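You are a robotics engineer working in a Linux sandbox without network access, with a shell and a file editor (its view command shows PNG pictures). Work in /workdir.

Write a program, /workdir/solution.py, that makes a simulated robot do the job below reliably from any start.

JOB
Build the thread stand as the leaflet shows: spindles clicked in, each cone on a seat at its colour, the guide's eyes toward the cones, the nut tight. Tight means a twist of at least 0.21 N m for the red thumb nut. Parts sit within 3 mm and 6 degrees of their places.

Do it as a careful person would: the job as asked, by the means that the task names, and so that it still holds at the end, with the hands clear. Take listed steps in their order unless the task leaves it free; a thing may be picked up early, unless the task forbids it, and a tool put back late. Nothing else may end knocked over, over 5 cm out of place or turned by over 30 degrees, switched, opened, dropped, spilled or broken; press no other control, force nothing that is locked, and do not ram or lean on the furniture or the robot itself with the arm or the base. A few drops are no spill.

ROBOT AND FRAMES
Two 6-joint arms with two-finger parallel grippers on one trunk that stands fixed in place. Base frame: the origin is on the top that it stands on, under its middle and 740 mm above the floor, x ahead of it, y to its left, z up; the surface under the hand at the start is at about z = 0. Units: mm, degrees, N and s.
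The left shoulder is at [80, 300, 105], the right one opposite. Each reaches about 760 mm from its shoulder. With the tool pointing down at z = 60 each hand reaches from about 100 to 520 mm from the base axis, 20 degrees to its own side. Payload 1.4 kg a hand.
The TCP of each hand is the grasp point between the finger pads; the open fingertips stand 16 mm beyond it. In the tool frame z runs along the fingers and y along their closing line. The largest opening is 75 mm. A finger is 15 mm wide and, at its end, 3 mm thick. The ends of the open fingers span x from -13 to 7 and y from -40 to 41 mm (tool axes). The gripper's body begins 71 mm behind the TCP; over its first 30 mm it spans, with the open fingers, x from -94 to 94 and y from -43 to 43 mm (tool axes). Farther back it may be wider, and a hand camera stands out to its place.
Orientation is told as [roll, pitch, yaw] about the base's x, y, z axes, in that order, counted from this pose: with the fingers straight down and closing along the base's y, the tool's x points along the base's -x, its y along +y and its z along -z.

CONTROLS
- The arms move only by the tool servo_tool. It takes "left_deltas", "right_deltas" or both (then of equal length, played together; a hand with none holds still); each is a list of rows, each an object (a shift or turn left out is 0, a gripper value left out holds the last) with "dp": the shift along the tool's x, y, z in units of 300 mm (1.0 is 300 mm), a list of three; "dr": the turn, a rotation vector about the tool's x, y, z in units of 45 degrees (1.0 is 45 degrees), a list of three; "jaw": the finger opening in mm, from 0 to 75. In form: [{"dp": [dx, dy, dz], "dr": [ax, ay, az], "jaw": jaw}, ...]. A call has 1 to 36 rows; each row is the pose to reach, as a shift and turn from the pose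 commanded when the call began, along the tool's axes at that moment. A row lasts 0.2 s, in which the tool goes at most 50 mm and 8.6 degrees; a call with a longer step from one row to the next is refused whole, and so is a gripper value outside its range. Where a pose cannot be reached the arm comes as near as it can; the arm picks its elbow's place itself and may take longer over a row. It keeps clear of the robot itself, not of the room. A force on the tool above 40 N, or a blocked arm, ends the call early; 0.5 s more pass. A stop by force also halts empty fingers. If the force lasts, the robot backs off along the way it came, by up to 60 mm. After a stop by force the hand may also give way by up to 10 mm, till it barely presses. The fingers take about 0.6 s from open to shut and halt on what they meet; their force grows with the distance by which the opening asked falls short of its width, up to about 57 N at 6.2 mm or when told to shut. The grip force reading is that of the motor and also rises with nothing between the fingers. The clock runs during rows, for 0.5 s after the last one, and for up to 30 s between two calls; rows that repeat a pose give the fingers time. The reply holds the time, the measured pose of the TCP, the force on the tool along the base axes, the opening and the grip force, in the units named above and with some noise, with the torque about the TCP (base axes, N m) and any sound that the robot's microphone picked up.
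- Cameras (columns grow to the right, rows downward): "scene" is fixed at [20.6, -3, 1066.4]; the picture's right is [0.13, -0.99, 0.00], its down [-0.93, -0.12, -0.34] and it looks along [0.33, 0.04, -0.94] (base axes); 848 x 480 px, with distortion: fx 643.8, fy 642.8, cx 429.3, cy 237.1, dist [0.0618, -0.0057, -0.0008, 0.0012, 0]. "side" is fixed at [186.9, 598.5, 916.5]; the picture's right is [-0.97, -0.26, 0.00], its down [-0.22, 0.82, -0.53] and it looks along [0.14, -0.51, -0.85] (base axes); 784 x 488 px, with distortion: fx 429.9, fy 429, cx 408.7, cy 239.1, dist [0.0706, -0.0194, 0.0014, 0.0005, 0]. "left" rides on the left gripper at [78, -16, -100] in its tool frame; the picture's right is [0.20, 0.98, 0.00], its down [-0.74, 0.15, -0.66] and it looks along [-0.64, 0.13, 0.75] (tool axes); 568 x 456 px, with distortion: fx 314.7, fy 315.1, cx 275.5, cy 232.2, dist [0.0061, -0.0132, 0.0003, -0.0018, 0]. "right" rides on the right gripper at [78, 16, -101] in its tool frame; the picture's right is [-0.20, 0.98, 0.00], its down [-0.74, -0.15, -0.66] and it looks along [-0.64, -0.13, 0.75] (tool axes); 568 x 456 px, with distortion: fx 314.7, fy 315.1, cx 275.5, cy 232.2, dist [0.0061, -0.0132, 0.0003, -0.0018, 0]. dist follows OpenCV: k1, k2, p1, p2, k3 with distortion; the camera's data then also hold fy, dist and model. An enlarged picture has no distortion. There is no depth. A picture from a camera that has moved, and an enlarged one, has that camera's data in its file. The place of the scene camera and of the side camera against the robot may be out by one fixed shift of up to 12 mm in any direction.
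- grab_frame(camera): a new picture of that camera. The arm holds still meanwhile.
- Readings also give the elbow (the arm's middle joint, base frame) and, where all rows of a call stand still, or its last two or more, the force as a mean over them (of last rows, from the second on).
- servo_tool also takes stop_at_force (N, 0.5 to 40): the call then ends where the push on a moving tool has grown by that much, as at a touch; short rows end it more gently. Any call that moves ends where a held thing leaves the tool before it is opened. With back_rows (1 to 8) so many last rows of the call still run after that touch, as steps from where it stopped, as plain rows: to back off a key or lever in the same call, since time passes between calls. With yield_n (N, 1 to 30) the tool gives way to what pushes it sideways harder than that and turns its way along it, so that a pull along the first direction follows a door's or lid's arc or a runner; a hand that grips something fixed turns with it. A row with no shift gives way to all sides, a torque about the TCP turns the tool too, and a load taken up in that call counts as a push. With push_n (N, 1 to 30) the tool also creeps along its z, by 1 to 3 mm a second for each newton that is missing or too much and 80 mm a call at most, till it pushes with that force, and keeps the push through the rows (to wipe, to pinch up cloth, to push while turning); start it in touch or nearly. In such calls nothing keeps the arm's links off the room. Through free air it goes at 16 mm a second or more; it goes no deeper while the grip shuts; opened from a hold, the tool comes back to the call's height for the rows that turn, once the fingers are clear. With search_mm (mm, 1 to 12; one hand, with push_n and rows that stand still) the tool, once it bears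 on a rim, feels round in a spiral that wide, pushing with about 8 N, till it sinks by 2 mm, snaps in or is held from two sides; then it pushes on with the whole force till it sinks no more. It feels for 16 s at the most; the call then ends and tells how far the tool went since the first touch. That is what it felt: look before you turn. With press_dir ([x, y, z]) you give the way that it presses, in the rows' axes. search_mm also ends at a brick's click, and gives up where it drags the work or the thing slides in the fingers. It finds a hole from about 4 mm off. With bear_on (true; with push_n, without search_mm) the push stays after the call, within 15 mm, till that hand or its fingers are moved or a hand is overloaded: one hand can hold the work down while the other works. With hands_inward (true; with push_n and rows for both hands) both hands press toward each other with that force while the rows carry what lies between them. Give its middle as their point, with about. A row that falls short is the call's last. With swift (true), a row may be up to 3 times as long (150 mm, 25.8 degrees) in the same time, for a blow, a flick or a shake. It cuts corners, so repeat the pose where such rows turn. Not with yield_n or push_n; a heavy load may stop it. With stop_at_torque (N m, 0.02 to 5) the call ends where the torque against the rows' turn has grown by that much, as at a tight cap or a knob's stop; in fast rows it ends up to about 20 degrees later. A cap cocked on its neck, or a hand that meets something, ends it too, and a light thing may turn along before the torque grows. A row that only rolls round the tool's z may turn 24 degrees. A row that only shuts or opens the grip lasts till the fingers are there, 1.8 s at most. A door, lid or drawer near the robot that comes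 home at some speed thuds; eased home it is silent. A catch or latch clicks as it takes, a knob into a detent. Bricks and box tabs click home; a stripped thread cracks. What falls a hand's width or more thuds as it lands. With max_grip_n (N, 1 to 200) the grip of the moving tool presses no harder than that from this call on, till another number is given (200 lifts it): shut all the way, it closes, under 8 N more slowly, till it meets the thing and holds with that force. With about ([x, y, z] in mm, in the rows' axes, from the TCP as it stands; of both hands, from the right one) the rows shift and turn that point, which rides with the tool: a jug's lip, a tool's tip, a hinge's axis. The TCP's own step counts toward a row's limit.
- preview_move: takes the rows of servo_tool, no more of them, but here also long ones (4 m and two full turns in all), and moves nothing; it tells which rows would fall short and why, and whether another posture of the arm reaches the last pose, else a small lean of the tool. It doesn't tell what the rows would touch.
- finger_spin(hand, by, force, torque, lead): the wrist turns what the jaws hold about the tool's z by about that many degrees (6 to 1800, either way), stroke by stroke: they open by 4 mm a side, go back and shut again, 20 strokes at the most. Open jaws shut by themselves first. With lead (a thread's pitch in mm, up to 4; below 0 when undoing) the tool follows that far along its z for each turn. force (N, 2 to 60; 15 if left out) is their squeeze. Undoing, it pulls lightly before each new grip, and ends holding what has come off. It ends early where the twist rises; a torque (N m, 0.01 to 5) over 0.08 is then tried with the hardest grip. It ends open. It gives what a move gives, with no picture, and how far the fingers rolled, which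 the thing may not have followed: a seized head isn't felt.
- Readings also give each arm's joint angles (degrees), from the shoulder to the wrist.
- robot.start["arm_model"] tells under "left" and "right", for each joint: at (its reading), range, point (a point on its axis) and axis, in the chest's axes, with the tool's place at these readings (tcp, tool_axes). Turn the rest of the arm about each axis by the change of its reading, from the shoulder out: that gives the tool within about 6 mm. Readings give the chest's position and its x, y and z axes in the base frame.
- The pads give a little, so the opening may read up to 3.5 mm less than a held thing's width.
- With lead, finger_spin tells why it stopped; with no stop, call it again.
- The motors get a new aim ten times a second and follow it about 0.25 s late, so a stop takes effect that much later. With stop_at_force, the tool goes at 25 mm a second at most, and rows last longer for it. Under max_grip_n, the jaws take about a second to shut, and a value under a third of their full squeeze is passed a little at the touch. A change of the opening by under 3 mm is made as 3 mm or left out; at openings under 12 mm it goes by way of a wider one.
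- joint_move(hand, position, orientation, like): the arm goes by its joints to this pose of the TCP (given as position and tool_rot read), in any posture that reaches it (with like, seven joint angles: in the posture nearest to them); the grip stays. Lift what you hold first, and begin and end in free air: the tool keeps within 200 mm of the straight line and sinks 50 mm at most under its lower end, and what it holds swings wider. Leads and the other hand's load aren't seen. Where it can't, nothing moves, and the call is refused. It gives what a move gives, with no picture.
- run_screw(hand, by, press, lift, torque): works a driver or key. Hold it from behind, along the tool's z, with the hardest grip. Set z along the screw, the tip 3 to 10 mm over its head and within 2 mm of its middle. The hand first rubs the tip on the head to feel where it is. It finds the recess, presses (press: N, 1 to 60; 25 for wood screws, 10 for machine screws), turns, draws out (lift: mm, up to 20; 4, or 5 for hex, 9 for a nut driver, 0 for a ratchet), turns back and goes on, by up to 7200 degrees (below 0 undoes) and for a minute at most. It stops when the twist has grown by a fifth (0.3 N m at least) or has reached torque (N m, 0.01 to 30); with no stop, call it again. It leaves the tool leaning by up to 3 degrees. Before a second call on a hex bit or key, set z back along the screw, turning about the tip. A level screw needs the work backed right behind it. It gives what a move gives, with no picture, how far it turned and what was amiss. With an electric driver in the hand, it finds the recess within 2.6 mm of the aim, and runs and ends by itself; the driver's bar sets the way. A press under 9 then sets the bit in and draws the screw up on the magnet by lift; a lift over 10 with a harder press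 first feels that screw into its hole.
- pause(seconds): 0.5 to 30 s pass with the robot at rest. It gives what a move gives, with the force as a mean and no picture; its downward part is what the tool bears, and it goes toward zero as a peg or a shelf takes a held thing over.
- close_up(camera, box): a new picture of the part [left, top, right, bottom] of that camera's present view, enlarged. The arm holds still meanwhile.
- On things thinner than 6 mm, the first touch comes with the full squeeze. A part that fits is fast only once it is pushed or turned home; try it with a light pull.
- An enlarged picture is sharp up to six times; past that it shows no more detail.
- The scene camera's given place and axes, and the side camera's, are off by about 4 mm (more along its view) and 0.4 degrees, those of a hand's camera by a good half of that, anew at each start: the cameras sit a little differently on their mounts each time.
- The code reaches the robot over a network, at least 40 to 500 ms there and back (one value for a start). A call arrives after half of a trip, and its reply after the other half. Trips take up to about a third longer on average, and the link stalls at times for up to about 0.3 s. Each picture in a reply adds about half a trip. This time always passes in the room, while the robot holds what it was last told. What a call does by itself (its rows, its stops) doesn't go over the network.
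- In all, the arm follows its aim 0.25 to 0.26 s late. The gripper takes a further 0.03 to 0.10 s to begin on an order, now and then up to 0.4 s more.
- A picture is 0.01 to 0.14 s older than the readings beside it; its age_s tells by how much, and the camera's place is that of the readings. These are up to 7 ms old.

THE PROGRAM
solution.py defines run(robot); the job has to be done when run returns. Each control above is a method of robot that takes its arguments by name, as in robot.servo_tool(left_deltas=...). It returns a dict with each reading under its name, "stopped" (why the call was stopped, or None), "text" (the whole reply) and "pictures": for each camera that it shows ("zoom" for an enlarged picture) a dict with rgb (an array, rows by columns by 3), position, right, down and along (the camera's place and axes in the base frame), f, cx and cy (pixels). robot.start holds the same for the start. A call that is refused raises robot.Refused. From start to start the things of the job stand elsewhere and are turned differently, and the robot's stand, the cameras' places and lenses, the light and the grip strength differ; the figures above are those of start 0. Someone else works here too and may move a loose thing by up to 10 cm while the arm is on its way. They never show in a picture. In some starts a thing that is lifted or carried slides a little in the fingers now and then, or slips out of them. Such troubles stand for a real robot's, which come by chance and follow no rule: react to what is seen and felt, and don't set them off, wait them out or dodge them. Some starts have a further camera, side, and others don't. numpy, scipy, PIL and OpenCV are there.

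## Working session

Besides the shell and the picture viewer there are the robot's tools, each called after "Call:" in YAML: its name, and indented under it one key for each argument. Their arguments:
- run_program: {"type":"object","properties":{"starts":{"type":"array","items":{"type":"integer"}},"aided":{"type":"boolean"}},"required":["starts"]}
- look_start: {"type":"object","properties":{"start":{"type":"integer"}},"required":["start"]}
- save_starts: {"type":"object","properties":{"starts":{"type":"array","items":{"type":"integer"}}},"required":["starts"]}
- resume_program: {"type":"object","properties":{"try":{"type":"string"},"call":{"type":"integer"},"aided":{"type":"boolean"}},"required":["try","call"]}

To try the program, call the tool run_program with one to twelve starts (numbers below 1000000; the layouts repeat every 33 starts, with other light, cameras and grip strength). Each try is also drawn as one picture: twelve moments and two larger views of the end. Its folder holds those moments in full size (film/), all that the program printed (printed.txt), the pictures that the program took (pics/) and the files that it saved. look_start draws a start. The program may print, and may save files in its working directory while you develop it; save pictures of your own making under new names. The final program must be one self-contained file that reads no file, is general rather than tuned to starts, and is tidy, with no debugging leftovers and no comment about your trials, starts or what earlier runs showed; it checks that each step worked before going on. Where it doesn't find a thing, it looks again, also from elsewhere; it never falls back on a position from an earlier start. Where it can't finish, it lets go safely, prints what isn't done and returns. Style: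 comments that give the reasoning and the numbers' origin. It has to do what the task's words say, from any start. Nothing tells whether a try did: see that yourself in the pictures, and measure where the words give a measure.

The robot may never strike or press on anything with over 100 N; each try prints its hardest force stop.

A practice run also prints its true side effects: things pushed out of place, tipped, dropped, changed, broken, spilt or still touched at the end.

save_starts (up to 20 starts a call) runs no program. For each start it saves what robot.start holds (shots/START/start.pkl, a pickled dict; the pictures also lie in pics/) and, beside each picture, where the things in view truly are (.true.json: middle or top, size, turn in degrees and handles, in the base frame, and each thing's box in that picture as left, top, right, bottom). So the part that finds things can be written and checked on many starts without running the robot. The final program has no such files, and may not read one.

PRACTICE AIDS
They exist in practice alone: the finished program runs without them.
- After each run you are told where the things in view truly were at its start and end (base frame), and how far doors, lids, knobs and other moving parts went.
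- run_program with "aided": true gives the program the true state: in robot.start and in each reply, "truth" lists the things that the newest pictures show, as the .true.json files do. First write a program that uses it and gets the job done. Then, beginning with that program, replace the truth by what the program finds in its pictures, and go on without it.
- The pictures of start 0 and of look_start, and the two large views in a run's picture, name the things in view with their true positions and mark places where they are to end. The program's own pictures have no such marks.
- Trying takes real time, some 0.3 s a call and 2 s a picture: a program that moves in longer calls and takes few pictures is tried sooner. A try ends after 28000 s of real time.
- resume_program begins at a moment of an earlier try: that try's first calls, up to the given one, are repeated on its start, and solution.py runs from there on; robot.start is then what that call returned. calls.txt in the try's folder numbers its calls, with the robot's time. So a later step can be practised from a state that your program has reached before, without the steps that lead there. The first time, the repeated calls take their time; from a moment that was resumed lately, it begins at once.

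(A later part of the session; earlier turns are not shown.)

```bash
cd /workdir; ls; wc -l src/* dev/*.py
```

```text
dev
pics
runs
shots
solution.py
src
start0
   141 src/10_geometry.py
   184 src/20_shapes.py
   199 src/30_vision.py
    74 src/40_arm.py
   146 src/45_armclass.py
   208 src/50_cell.py
    89 src/60_calibrate.py
   173 src/70_handling.py
     8 dev/an.py
     4 dev/build.py
    23 dev/c1.py
    64 dev/devtools.py
    25 dev/e1.py
    34 dev/e2.py
    35 dev/e2lib.py
    51 dev/fake.py
     9 dev/fakepatch.py
    76 dev/lib0.py
    16 dev/montage.py
    64 dev/off.py
    52 dev/t1.py
    18 dev/t2.py
    33 dev/t3.py
    11 dev/t4.py
    27 dev/t5.py
    28 dev/t6.py
    30 dev/t7.py
     5 dev/tf.py
    20 dev/topview.py
    55 dev/vis0.py
    23 dev/x1.py
    22 dev/x2.py
    21 dev/x3.py
    22 dev/x4.py
    18 dev/x5.py
    28 dev/xlib.py
  2036 total
```

```bash
cd /workdir; cat src/10_geometry.py src/20_shapes.py src/30_vision.py
```

```text
import collections
import functools
import itertools

import cv2
import numpy as np
from scipy.optimize import least_squares
from scipy.spatial import ConvexHull
from scipy.spatial.transform import Rotation

# ----------------------------------------------------------------------------------------------
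# Geometry. Poses are 4 x 4 matrices, lengths are mm, and angles are radians unless told.
# ----------------------------------------------------------------------------------------------
DEG = np.pi / 180
UP = np.array([0.0, 0.0, 1.0])


class Trouble(Exception):
    """A step did not work; the caller may look again and retry."""


def unit(v):
    v = np.asarray(v, float)
    return v / np.maximum(np.linalg.norm(v, axis=-1, keepdims=True), 1e-12)


def shift(x, y=None, z=None):
    T = np.eye(4)
    T[:3, 3] = x if y is None else (x, y, z)
    return T


def turn(axis, angle):
    """Turn about axis 0, 1 or 2; an array of angles gives an array of poses."""
    angle = np.asarray(angle, float)
    T = np.zeros(angle.shape + (4, 4))
    i, j = (axis + 1) % 3, (axis + 2) % 3
    T[..., axis, axis] = T[..., 3, 3] = 1
    T[..., i, i] = T[..., j, j] = np.cos(angle)
    T[..., j, i] = np.sin(angle)
    T[..., i, j] = -np.sin(angle)
    return T


def pose(rotvec, place=(0, 0, 0)):
    T = shift(place)
    T[:3, :3] = Rotation.from_rotvec(rotvec).as_matrix()
    return T


def level(x, y, z=0.0, yaw=0.0):
    return shift(x, y, z) @ turn(2, yaw)


def inv(T):
    return np.linalg.inv(T)


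def apply(T, points):
    """Points moved by a pose, or by each of many poses."""
    place = T[..., :3, 3] if T.ndim == 2 else T[..., None, :3, 3]
    return np.asarray(points, float) @ np.swapaxes(T[..., :3, :3], -1, -2) + place


def nudged(T, twist):
    """T turned about its own origin by twist[:3] and shifted by twist[3:], in world axes."""
    return pose(twist[:3], T[:3, 3] + twist[3:]) @ shift(-T[:3, 3]) @ T


def twist_between(A, B):
    """The twist for which nudged(A, twist) is B."""
    R = B[..., :3, :3] @ np.swapaxes(A[..., :3, :3], -1, -2)
    return np.concatenate([Rotation.from_matrix(R).as_rotvec(), B[..., :3, 3] - A[..., :3, 3]], -1)


def yaw_of(T):
    return np.arctan2(T[1, 0], T[0, 0])


def lean_of(T):
    return np.arccos(np.clip(T[2, 2], -1, 1))


def wrap(angle):
    return (angle + np.pi) % (2 * np.pi) - np.pi


def swing(a, b):
    """The least turn, as a rotation vector, that brings direction a onto direction b."""
    axis = np.cross(unit(a), unit(b))
    return unit(axis) * np.arctan2(np.linalg.norm(axis), unit(a) @ unit(b))


def spread(T, turns, shifts):
    """Covariance of a pose, from its deviations about (degrees) and along (mm) the axes of T."""
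    R = np.kron(np.eye(2), T[:3, :3])
    return R @ np.diag(np.r_[np.multiply(turns, DEG), shifts] ** 2) @ R.T


class Solid:
    """A convex solid: it hides edges from a camera and keeps the hands away."""

    def __init__(self, corners):
        hull = ConvexHull(corners)
        self.corners = hull.points[hull.vertices]
        self.facets = hull.points[hull.simplices]
        self.planes = np.unique(hull.equations.round(4), axis=0)
        self.middle = (self.corners.min(0) + self.corners.max(0)) / 2
        self.radius = np.linalg.norm(self.corners - self.middle, axis=1).max()

    def gap(self, points):
        return (points @ self.planes[:, :3].T + self.planes[:, 3]).max(-1)

    def hides(self, points, eye, grow):
        """Which points have the solid, grown by some mm, between them and the eye."""
        start = points @ self.planes[:, :3].T + self.planes[:, 3] - grow
        rate = (eye - points) @ self.planes[:, :3].T
        cross = -start / np.where(np.abs(rate) < 1e-9, 1e-9, rate)
        enter = np.where(rate < -1e-9, cross, 0).max(1)
        leave = np.where(rate >= -1e-9, cross, 1).min(1)
        return np.maximum(enter, 0) < np.minimum(leave, 1)

    def skin(self, step):
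        """Points all over the surface, about one step apart."""
        points = [self.corners]
        for facet in self.facets:
            n = int(2 * np.linalg.norm(facet - np.roll(facet, 1, 0), axis=1).max() / step) + 1
            shares = [(i, j, n - i - j) for i in range(n + 1) for j in range(n + 1 - i)]
            points.append(np.array(shares) / n @ facet)
        points = np.vstack(points)
        return points[np.unique(np.round(points / step), axis=0, return_index=True)[1]]


def box(xs, ys, zs):
    return Solid(list(itertools.product(xs, ys, zs)))


def drum(*rings):
    """A convex solid round the z axis, from (radius, z) rings."""
    angles = np.arange(20) * np.pi / 10
    return Solid([(r * np.cos(a), r * np.sin(a), z) for r, z in rings for a in angles])


# ----------------------------------------------------------------------------------------------
# Shapes. An edge sample is a row of 12: point, tangent, outward direction, and the colour that
# the inner side has more of (zero where that depends on the background).
# ----------------------------------------------------------------------------------------------
ANY = (0, 0, 0)
BRIGHT = (1 / 3, 1 / 3, 1 / 3)
DARK = (-1 / 3, -1 / 3, -1 / 3)
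RED = (0.6, -0.6, 0)


def line(a, b, outward, colour=ANY, step=3.0):
    a, b = np.array(a, float), np.array(b, float)
    n = max(3, int(np.linalg.norm(b - a) / step))
    points = a + (b - a) * ((np.arange(n) + 1) / (n + 1))[:, None]
    return np.hstack([points, np.tile(np.r_[unit(b - a), outward, colour], (n, 1))])


def ring(radius, z, colour=ANY, middle=(0, 0)):
    n = int(16 + 1.5 * radius)
    a = (np.arange(n) + 0.5) * 2 * np.pi / n
    out = np.c_[np.cos(a), np.sin(a), np.zeros(n)]
    return np.c_[out * radius + (*middle, z), np.cross(UP, out), out, np.tile(colour, (n, 1))]


def rectangle(hx, hy, z, colour=ANY, middle=(0, 0), step=3.0):
    corners = np.array([(-hx, -hy, 0), (hx, -hy, 0), (hx, hy, 0), (-hx, hy, 0)]) + (*middle, z)
    sides = [(0, -1, 0), (1, 0, 0), (0, 1, 0), (-1, 0, 0)]
    return np.vstack([line(corners[i], corners[(i + 1) % 4], sides[i], colour, step)
                      for i in range(4)])


def uprights(hx, hy, z0, z1, middle=(0, 0), step=3.0):
    return np.vstack([line((middle[0] + i * hx, middle[1] + j * hy, z0),
                           (middle[0] + i * hx, middle[1] + j * hy, z1), (i, j, 0), ANY, step)
                      for i in (-1, 1) for j in (-1, 1)])


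class Shape:
    """Solids, creases, and flanks: cones round z, whose outline depends on where the eye is."""

    def __init__(self, solids, creases=(), flanks=()):
        self.solids = solids
        self.creases = np.vstack([np.zeros((0, 12)), *creases])
        self.flanks = flanks
        self.corners = np.vstack([solid.corners for solid in solids])
        self.low, self.high = self.corners.min(0), self.corners.max(0)

    def edges(self, eye):
        rows = [self.creases]
        for r0, z0, r1, z1, colour in self.flanks:
            grazing = (r0 + (r1 - r0) * (eye[2] - z0) / (z1 - z0)) / max(np.hypot(*eye[:2]), 1e-6)
            if abs(grazing) < 0.9:
                for side in (-1, 1):
                    a = np.arctan2(eye[1], eye[0]) + side * np.arccos(grazing)
                    out = np.array([np.cos(a), np.sin(a), 0])
                    rows.append(line(out * r0 + UP * z0, out * r1 + UP * z1, out, colour,
                                     min(3.0, abs(z1 - z0) / 8)))
        rows = np.vstack(rows)
        return rows[~self.hides(rows[:, :3], eye, -0.15)]

    def hides(self, points, eye, grow):
        hidden = np.zeros(len(points), bool)
        for solid in self.solids:
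            hidden |= solid.hides(points, eye, grow)
        return hidden

    def gap(self, points):
        return np.min([solid.gap(points) for solid in self.solids], 0)

    def skin(self):
        """Points on the surface, closer together on small solids."""
        return np.vstack([solid.skin(np.clip(solid.radius / 5, 6, 30)) for solid in self.solids])


class Thing:
    """A shape at a pose. With a covariance, a fit may move it."""

    def __init__(self, name, shape, T, cov=None):
        self.name, self.shape, self.T, self.cov = name, shape, T, cov

    def at(self, T, cov=None):
        return Thing(self.name, self.shape, T, cov)

    def middle(self):
        return apply(self.T, (self.shape.low + self.shape.high) / 2)

    def size(self):
        return np.linalg.norm(self.shape.high - self.shape.low)


# The parts' sizes were measured in enlarged pictures. Each frame has its origin in the middle of
# the part's underside and z up as the part stands in the finished stand.
PLATE_TOP = 18.0
HOLES = [(72.0 * k, -22.0) for k in range(-2, 3)]
SOCKET, SOCKET_TOP = (0.0, 40.0), 40.0


def base_shape():
    z = PLATE_TOP
    creases = [line((-182, 60, z), (182, 60, z), (0, 1, 0), BRIGHT, 6),
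               line((-182, -60, z), (-182, 60, z), (-1, 0, 0), BRIGHT, 6),
               line((182, -60, z), (182, 60, z), (1, 0, 0), BRIGHT, 6),
               rectangle(7.5, 7.5, SOCKET_TOP, DARK, SOCKET),
               rectangle(16, 16, SOCKET_TOP, ANY, SOCKET, 5)]
    for x, y in HOLES:
        creases += [ring(5.2, z, DARK, (x, y)),
                    line((x - 16, -52, z), (x + 16, -52, z), (0, 1, 0), DARK, 4),
                    line((x - 16, -59, z), (x - 16, -52, z), (-1, 0, 0), DARK),
                    line((x + 16, -59, z), (x + 16, -52, z), (1, 0, 0), DARK)]
    creases += [line((x - 20, -60, z), (x + 20, -60, z), (0, -1, 0), BRIGHT, 6)
                for x in (-108, -36, 36, 108)]
    return Shape([box((-182, 182), (-60, 60), (0, z)), box((-16, 16), (24, 56), (z, SOCKET_TOP))],
                 creases)


def mast_shape():
    solids = [box((-7, 7), (-7, 7), (0, SHOULDER)), box((-4.75, 4.75), (-4.75, 4.75), (SHOULDER, 173)),
              drum((3, 173), (3, 192), (2, 193))]
    creases = [uprights(7, 7, 0, SHOULDER), rectangle(7, 7, 0), rectangle(7, 7, SHOULDER),
               uprights(4.75, 4.75, SHOULDER, 173, step=1.5), rectangle(4.75, 4.75, 173, step=1.5),
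               ring(2, 193)]
    return Shape(solids, creases, [(2.9, 176, 2.9, 191, ANY)])


def bar_shape():
    solids = [box((-155, 155), (-9, 9), (0, 12))]
    creases = [rectangle(155, 9, 0, step=5), rectangle(155, 9, 12, step=5), uprights(155, 9, 0, 12),
               rectangle(5, 5, 12, step=1.5)]
    for x, _ in HOLES:
        solids.append(box((x - 5.5, x + 5.5), (-37, -9), (5, 7)))
    return Shape(solids, creases)


def leaflet_shape():
    """A card of 420 x 300 mm that leans back by 30 degrees, with its prop behind it."""
    foot, top = np.array([0, 0, 6]), np.array([0, 150, 266])
    ends = np.array([(-210, 0, 0), (210, 0, 0)])
    solid = Solid([end + corner for end in ends for corner in ((0, 0, 0), foot, top, (0, 165, 0))])
    return Shape([solid], [line(*(ends + foot), (0, -1, -2), BRIGHT, 8), line(*(ends + top), top, ANY, 8),
                           *(line(end + foot, end + top, unit(end), ANY, 8) for end in ends)])


SHOULDER = 163.0
BASE, MAST, BAR = base_shape(), mast_shape(), bar_shape()
PIN = 11.5
SPINDLE = Shape([drum((5, 1.2), (5, 93.5), (2.5, 96)), drum((8.9, PIN), (8.9, 14), (8.4, 14.6))],
                [ring(5, 1.2), ring(8.9, PIN), ring(8.4, 14.6), ring(5, 93.5), ring(2.5, 96)],
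                [(4.95, 16, 4.95, 92, ANY), (4.95, 2, 4.95, 11, ANY)])
SEAT = Shape([drum((27, 0), (27, 4)), drum((13, 4), (11.75, 28), (8.5, 34))],
             [ring(27, 0), ring(27, 4), ring(8.5, 34), ring(5.5, 34, DARK)], [(13, 6, 11.75, 28, ANY)])
CONE = Shape([drum((25.5, 0), (25, 6)), drum((23, 6), (18, 90)), drum((12, 90), (10.5, 100))],
             [ring(25.5, 0), ring(18, 90), ring(10.5, 100), ring(8.3, 100, DARK)],
             [(23, 8, 18, 88, ANY), (12, 91, 10.5, 99, ANY)])
NUT = Shape([drum((15, 0), (15, 12))], [ring(15, 0, RED), ring(15, 12), ring(3, 12)])
RACK = Shape([box((-130, 130), (-21, 21), (0, 20.5))],
             [rectangle(130, 21, 20.5, step=6), rectangle(130, 21, 0, step=6)])
REST = Shape([box((-115, 115), (-20, 20), (0, 14))], [rectangle(115, 20, 0, step=6)])
LEAFLET = leaflet_shape()


def finger_solids(side, opening):
    """Three slices of a finger; each row is z, its outer edges along x, and its thickness."""
    rows = [(15, -7, 6.5, 3), (-12, -32, 8, 9), (-38, -64, 9, 21), (-50, -100, 10, 30), (-72, -100, 10, 35)]
    cuts = [[(x, side * (opening / 2 + y), z) for x in xs for y in (0, thickness)]
            for z, *xs, thickness in rows]
    return [Solid(cuts[0] + cuts[1]), Solid(cuts[1] + cuts[2]), Solid(cuts[2] + cuts[3] + cuts[4])]


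@functools.lru_cache(None)
def hand_shape(opening):
    """The gripper in the tool frame, as the other hand's camera shows it."""
    motor = Solid(drum((29, -88), (29, -200)).corners - (44, 0, 0))
    return Shape([*finger_solids(-1, opening), *finger_solids(1, opening), motor,
                  box((-100, 10), (-45, 45), (-90, -71)), box((-95, -70), (-30, 30), (-110, -90))])


# The camera's case and its bracket, in the camera's frame, then the arm's links in their frames.
CAMERA_CASE = Shape([box((-22, 22), (-13, 13), (-26, -1))])
BRACKET = Shape([box((-20, 76), (-22, 22), (-126, -110))])
LINKS = [Shape([drum((55, 0), (55, 150))]), Shape([box((-40, 40), (-48, 48), (-40, 300))]),
         Shape([box((-40, 275), (-40, 40), (-35, 95))]), Shape([box((-38, 38), (-45, 45), (-105, 35))])]


# ----------------------------------------------------------------------------------------------
# Vision: shapes are laid over the pictures and moved till their edges meet the pictures' edges.
# ----------------------------------------------------------------------------------------------
def camera_pose(picture):
    axes = np.stack([picture["right"], picture["down"], picture["along"]], 1)
    return pose(Rotation.from_matrix(axes).as_rotvec(), picture["position"])


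class Lens:
    def __init__(self, picture):
        self.focal = np.array([picture["f"], picture.get("fy", picture["f"])])
        # cx and cy count from the picture's corner, array indices from the first pixel's middle.
        self.centre = np.array([picture["cx"], picture["cy"]]) - 0.5
        self.dist = picture.get("dist", np.zeros(5))
        self.size = np.array(picture["rgb"].shape[1::-1])

    def project(self, local):
        depth = np.maximum(local[..., 2], 1e-3)
        x, y = np.clip(local[..., 0] / depth, -3, 3), np.clip(local[..., 1] / depth, -3, 3)
        k1, k2, p1, p2 = self.dist[:4]
        r2 = np.minimum(x * x + y * y, 2.5)
        gain = 1 + k1 * r2 + k2 * r2 * r2
        return np.stack([x * gain + 2 * p1 * x * y + p2 * (r2 + 2 * x * x),
                         y * gain + p1 * (r2 + 2 * y * y) + 2 * p2 * x * y], -1) * self.focal + self.centre

    def holds(self, pixels, border=3):
        return ((pixels > border) & (pixels < self.size - 1 - border)).all(-1)


class View:
    """A picture, its camera (a Thing without shape), and the things that may block the sight."""

    def __init__(self, picture, camera, blockers=()):
        self.lens, self.camera, self.blockers = Lens(picture), camera, list(blockers)
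        self.image = cv2.GaussianBlur(picture["rgb"].astype(np.float32), (0, 0), 0.7)
        self.maps = {}

    def project(self, points):
        T = self.camera.T
        return self.lens.project((points - T[:3, 3]) @ T[:3, :3])

    def scale(self, point):
        """Pixels to the mm at this point."""
        T = self.camera.T
        return self.lens.focal[0] / max((point - T[:3, 3]) @ T[:3, 2], 30)

    def sample(self, pixels, image=None):
        pixels = pixels.astype(np.float32)
        return cv2.remap(self.image if image is None else image, pixels[..., 0], pixels[..., 1],
                         cv2.INTER_LINEAR, borderMode=cv2.BORDER_REPLICATE)

    def sees(self, points, others=()):
        return self.lens.holds(self.project(points)) & ~hidden(
            points, self.camera.T[:3, 3], [*self.blockers, *others])

    def outline(self, thing, others=(), whole=False):
        """The thing's visible edge samples: points, pixels, outward normals and inner colours."""
        rows = thing.shape.edges(apply(inv(thing.T), self.camera.T[:3, 3]))
        if not whole:
            rows = rows[self.sees(apply(thing.T, rows[:, :3]), [o for o in others if o is not thing])]
        points = apply(thing.T, rows[:, :3])
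        pixels = self.project(points)
        along, outward = (self.project(apply(thing.T, rows[:, :3] + 0.2 * rows[:, k:k + 3])) - pixels
                          for k in (3, 6))
        normals = unit(along)[:, ::-1] * (-1, 1)
        normals *= np.where((normals * outward).sum(1) < 0, -1, 1)[:, None]
        return points, pixels, normals, rows[:, 9:]

    def find_edges(self, pixels, normals, colours, reach):
        """For each sample, how many pixels outward its edge lies; NaN where there is none."""
        steps = np.arange(-reach - 1, reach + 1.01, 0.5)
        rays = pixels[:, None] + normals[:, None] * steps[:, None]
        sideways = (normals[:, ::-1] * (-1, 1))[:, None]
        profile = sum(self.sample(rays + sideways * k) for k in (-1.5, 0, 1.5)) / 3
        fall = profile[:, :-2] - profile[:, 2:]
        strength = np.where(colours.any(1)[:, None], np.einsum("nsc,nc->ns", fall, colours),
                            np.linalg.norm(fall, axis=2) / 3 ** 0.5)
        before, here, after = strength[:, :-2], strength[:, 1:-1], strength[:, 2:]
        steps = steps[2:-2]
        # 2.5 grey levels to the pixel stand clear of the cameras' grain.
        merit = ((here >= after) & (here > before) & (here > 2.5)) * np.sqrt(np.abs(here))
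        merit = merit * np.exp(-(steps / reach) ** 2)
        pick = np.arange(len(pixels)), merit.argmax(1)
        bend = np.minimum(before[pick] - 2 * here[pick] + after[pick], -1e-6)
        offset = steps[pick[1]] + 0.25 * (before[pick] - after[pick]) / bend
        return np.where(merit[pick] > 0, offset, np.nan)

    def edge_maps(self, slack):
        """For eight directions: is there such an edge within slack pixels (0 to 1)?"""
        if slack not in self.maps:
            smooth = cv2.GaussianBlur(self.image, (0, 0), 1.0)
            gx, gy = (cv2.Sobel(smooth, cv2.CV_32F, i, 1 - i) / 8 for i in (1, 0))
            total = np.sqrt((gx * gx + gy * gy).mean(2)) + 1e-6
            disc = cv2.getStructuringElement(cv2.MORPH_ELLIPSE, (2 * slack + 1,) * 2)
            maps = []
            for a in np.arange(8) * np.pi / 8:
                across = np.sqrt(((gx * float(np.cos(a)) + gy * float(np.sin(a))) ** 2).mean(2))
                found = (across / total) ** 8 * across ** 2 / (across ** 2 + 2.5 ** 2)
                maps.append(cv2.GaussianBlur(cv2.dilate(found, disc), (0, 0), 0.5 + slack / 2))
            self.maps[slack] = np.array(maps)
        return self.maps[slack]


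def hidden(points, eye, things):
    """Which points lie behind one of the things, with 1.5 mm to spare round their outlines."""
    result = np.zeros(len(points), bool)
    # The rays start a little off the points, so that a thing does not hide what stands on it.
    points = points + unit(eye - points) * 6
    for thing in things:
        back = inv(thing.T)
        result |= thing.shape.hides(apply(back, points), apply(back, eye), 1.5)
    return result


def sweep(views, thing, turns, reach, step, others=(), axes=np.eye(3)[:2]):
    """Moves a thing to the best of many poses: each of the turns (poses in the thing's frame),
    shifted by up to reach along the axes. Returns the share of its outline that found edges."""
    ticks = np.arange(-(reach // step), reach // step + 1) * step
    shifts = np.array(list(itertools.product(ticks, repeat=len(axes)))) @ np.asarray(axes)
    best = (-1.0, thing.T)
    for T in [thing.T @ change for change in turns]:
        total, count = np.zeros(len(shifts)), 0
        for view in views:
            points, _, normals, _ = view.outline(thing.at(T), [o for o in others if o is not thing])
            keep = slice(None, None, len(points) // 120 + 1)
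            points, normals = points[keep], normals[keep]
            if len(points) < 10:
                continue
            maps = view.edge_maps(int(np.ceil(0.5 * step * view.scale(points.mean(0)))))
            bins = np.round(np.arctan2(normals[:, 1], normals[:, 0]) / np.pi * 8).astype(int) % 8
            pixels = view.project(points + shifts[:, None])
            u, v = np.moveaxis(np.clip(pixels + 0.5, 0, view.lens.size - 1).astype(int), -1, 0)
            total += np.where(view.lens.holds(pixels), maps[bins, v, u], 0.25).sum(1)
            count += len(points)
        if count and total.max() / count > best[0]:
            best = (total.max() / count, shift(shifts[total.argmax()]) @ T)
    thing.T = best[1]
    return best[0]


def fit(views, things, reach=2.5, others=(), priors=None):
    """Moves the things and cameras that have a covariance till the edges agree.

    reach is how far off (mm) they may be at first. priors gives the poses that the covariances
    refer to, where these differ from the present ones. Each thing gets its support (the share of
    its visible samples that lie on an edge) and seen (their number); all get a posterior."""
    free = [t for t in dict.fromkeys([*things, *(v.camera for v in views)]) if t.cov is not None]
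    slot = {t: slice(6 * i, 6 * i + 6) for i, t in enumerate(free)}
    prior = {t: (priors or {}).get(t, t.T) for t in free}
    size = 6 * len(free) + len(views)
    bloom = np.zeros(len(views))  # a camera's blur widens bright things by a part of a pixel
    for share in (1, 0.7, 0.45, 0.3, 0.15, 0):
        matches = []
        for k, view in enumerate(views):
            for thing in things:
                points, pixels, normals, colours = view.outline(thing, [*things, *others])
                if len(points):
                    scale = view.scale(points.mean(0))
                    span = max(share * reach * scale, 1.5 + 0.15 * scale)
                    offsets = view.find_edges(pixels, normals, colours, span)
                    matches.append((k, thing, apply(inv(thing.T), points), normals,
                                    (pixels * normals).sum(1) + offsets, colours.sum(1), span, scale))
        for _ in range(3):
            H, g = np.zeros((size, size)), np.zeros(size)
            H[6 * len(free):, 6 * len(free):] = np.eye(len(views)) / 0.3 ** 2
            g[6 * len(free):] = bloom / 0.3 ** 2
            for t in free:
                H[slot[t], slot[t]] = inv(t.cov)
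                g[slot[t]] = inv(t.cov) @ twist_between(prior[t], t.T)
            tally = {thing: np.zeros(2) for thing in things}
            for k, thing, local, normals, goal, polarity, span, scale in matches:
                view, points = views[k], apply(thing.T, local)
                miss = (view.project(points) * normals).sum(1) + bloom[k] * polarity - goal
                miss, found = np.nan_to_num(miss), np.isfinite(miss)
                tally[thing] += (found & (np.abs(miss) < 0.8 + 0.15 * scale)).sum(), len(miss)
                eye, axes = view.camera.T[:3, 3], view.camera.T[:3, :3]
                seen = (points - eye) @ axes
                pull = np.c_[normals, -(normals * seen[:, :2]).sum(1) / seen[:, 2]] @ axes.T
                pull *= view.lens.focal[0] / seen[:, 2:]
                J = np.zeros((len(points), size))
                J[:, 6 * len(free) + k] = polarity
                for t, sign in ((thing, 1), (view.camera, -1)):
                    if t in slot:
                        J[:, slot[t]] = sign * np.c_[np.cross(points - t.T[:3, 3], pull), pull]
                # Neighbouring samples err alike, so each counts for less than its 0.2 px scatter.
                weight = found / (1 + (miss / (0.3 * span)) ** 2) ** 2 / (0.6 + 0.15 * scale) ** 2
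                H += J.T @ (J * weight[:, None])
                g += J.T @ (miss * weight)
            step = -np.linalg.solve(H, g)
            for t in free:
                t.T = nudged(t.T, step[slot[t]])
            bloom += step[6 * len(free):]
    for thing in things:
        thing.seen = int(tally[thing][0])
        thing.support = tally[thing][0] / max(tally[thing][1], 1)
    for t in free:
        t.posterior = inv(H)[slot[t], slot[t]]
```

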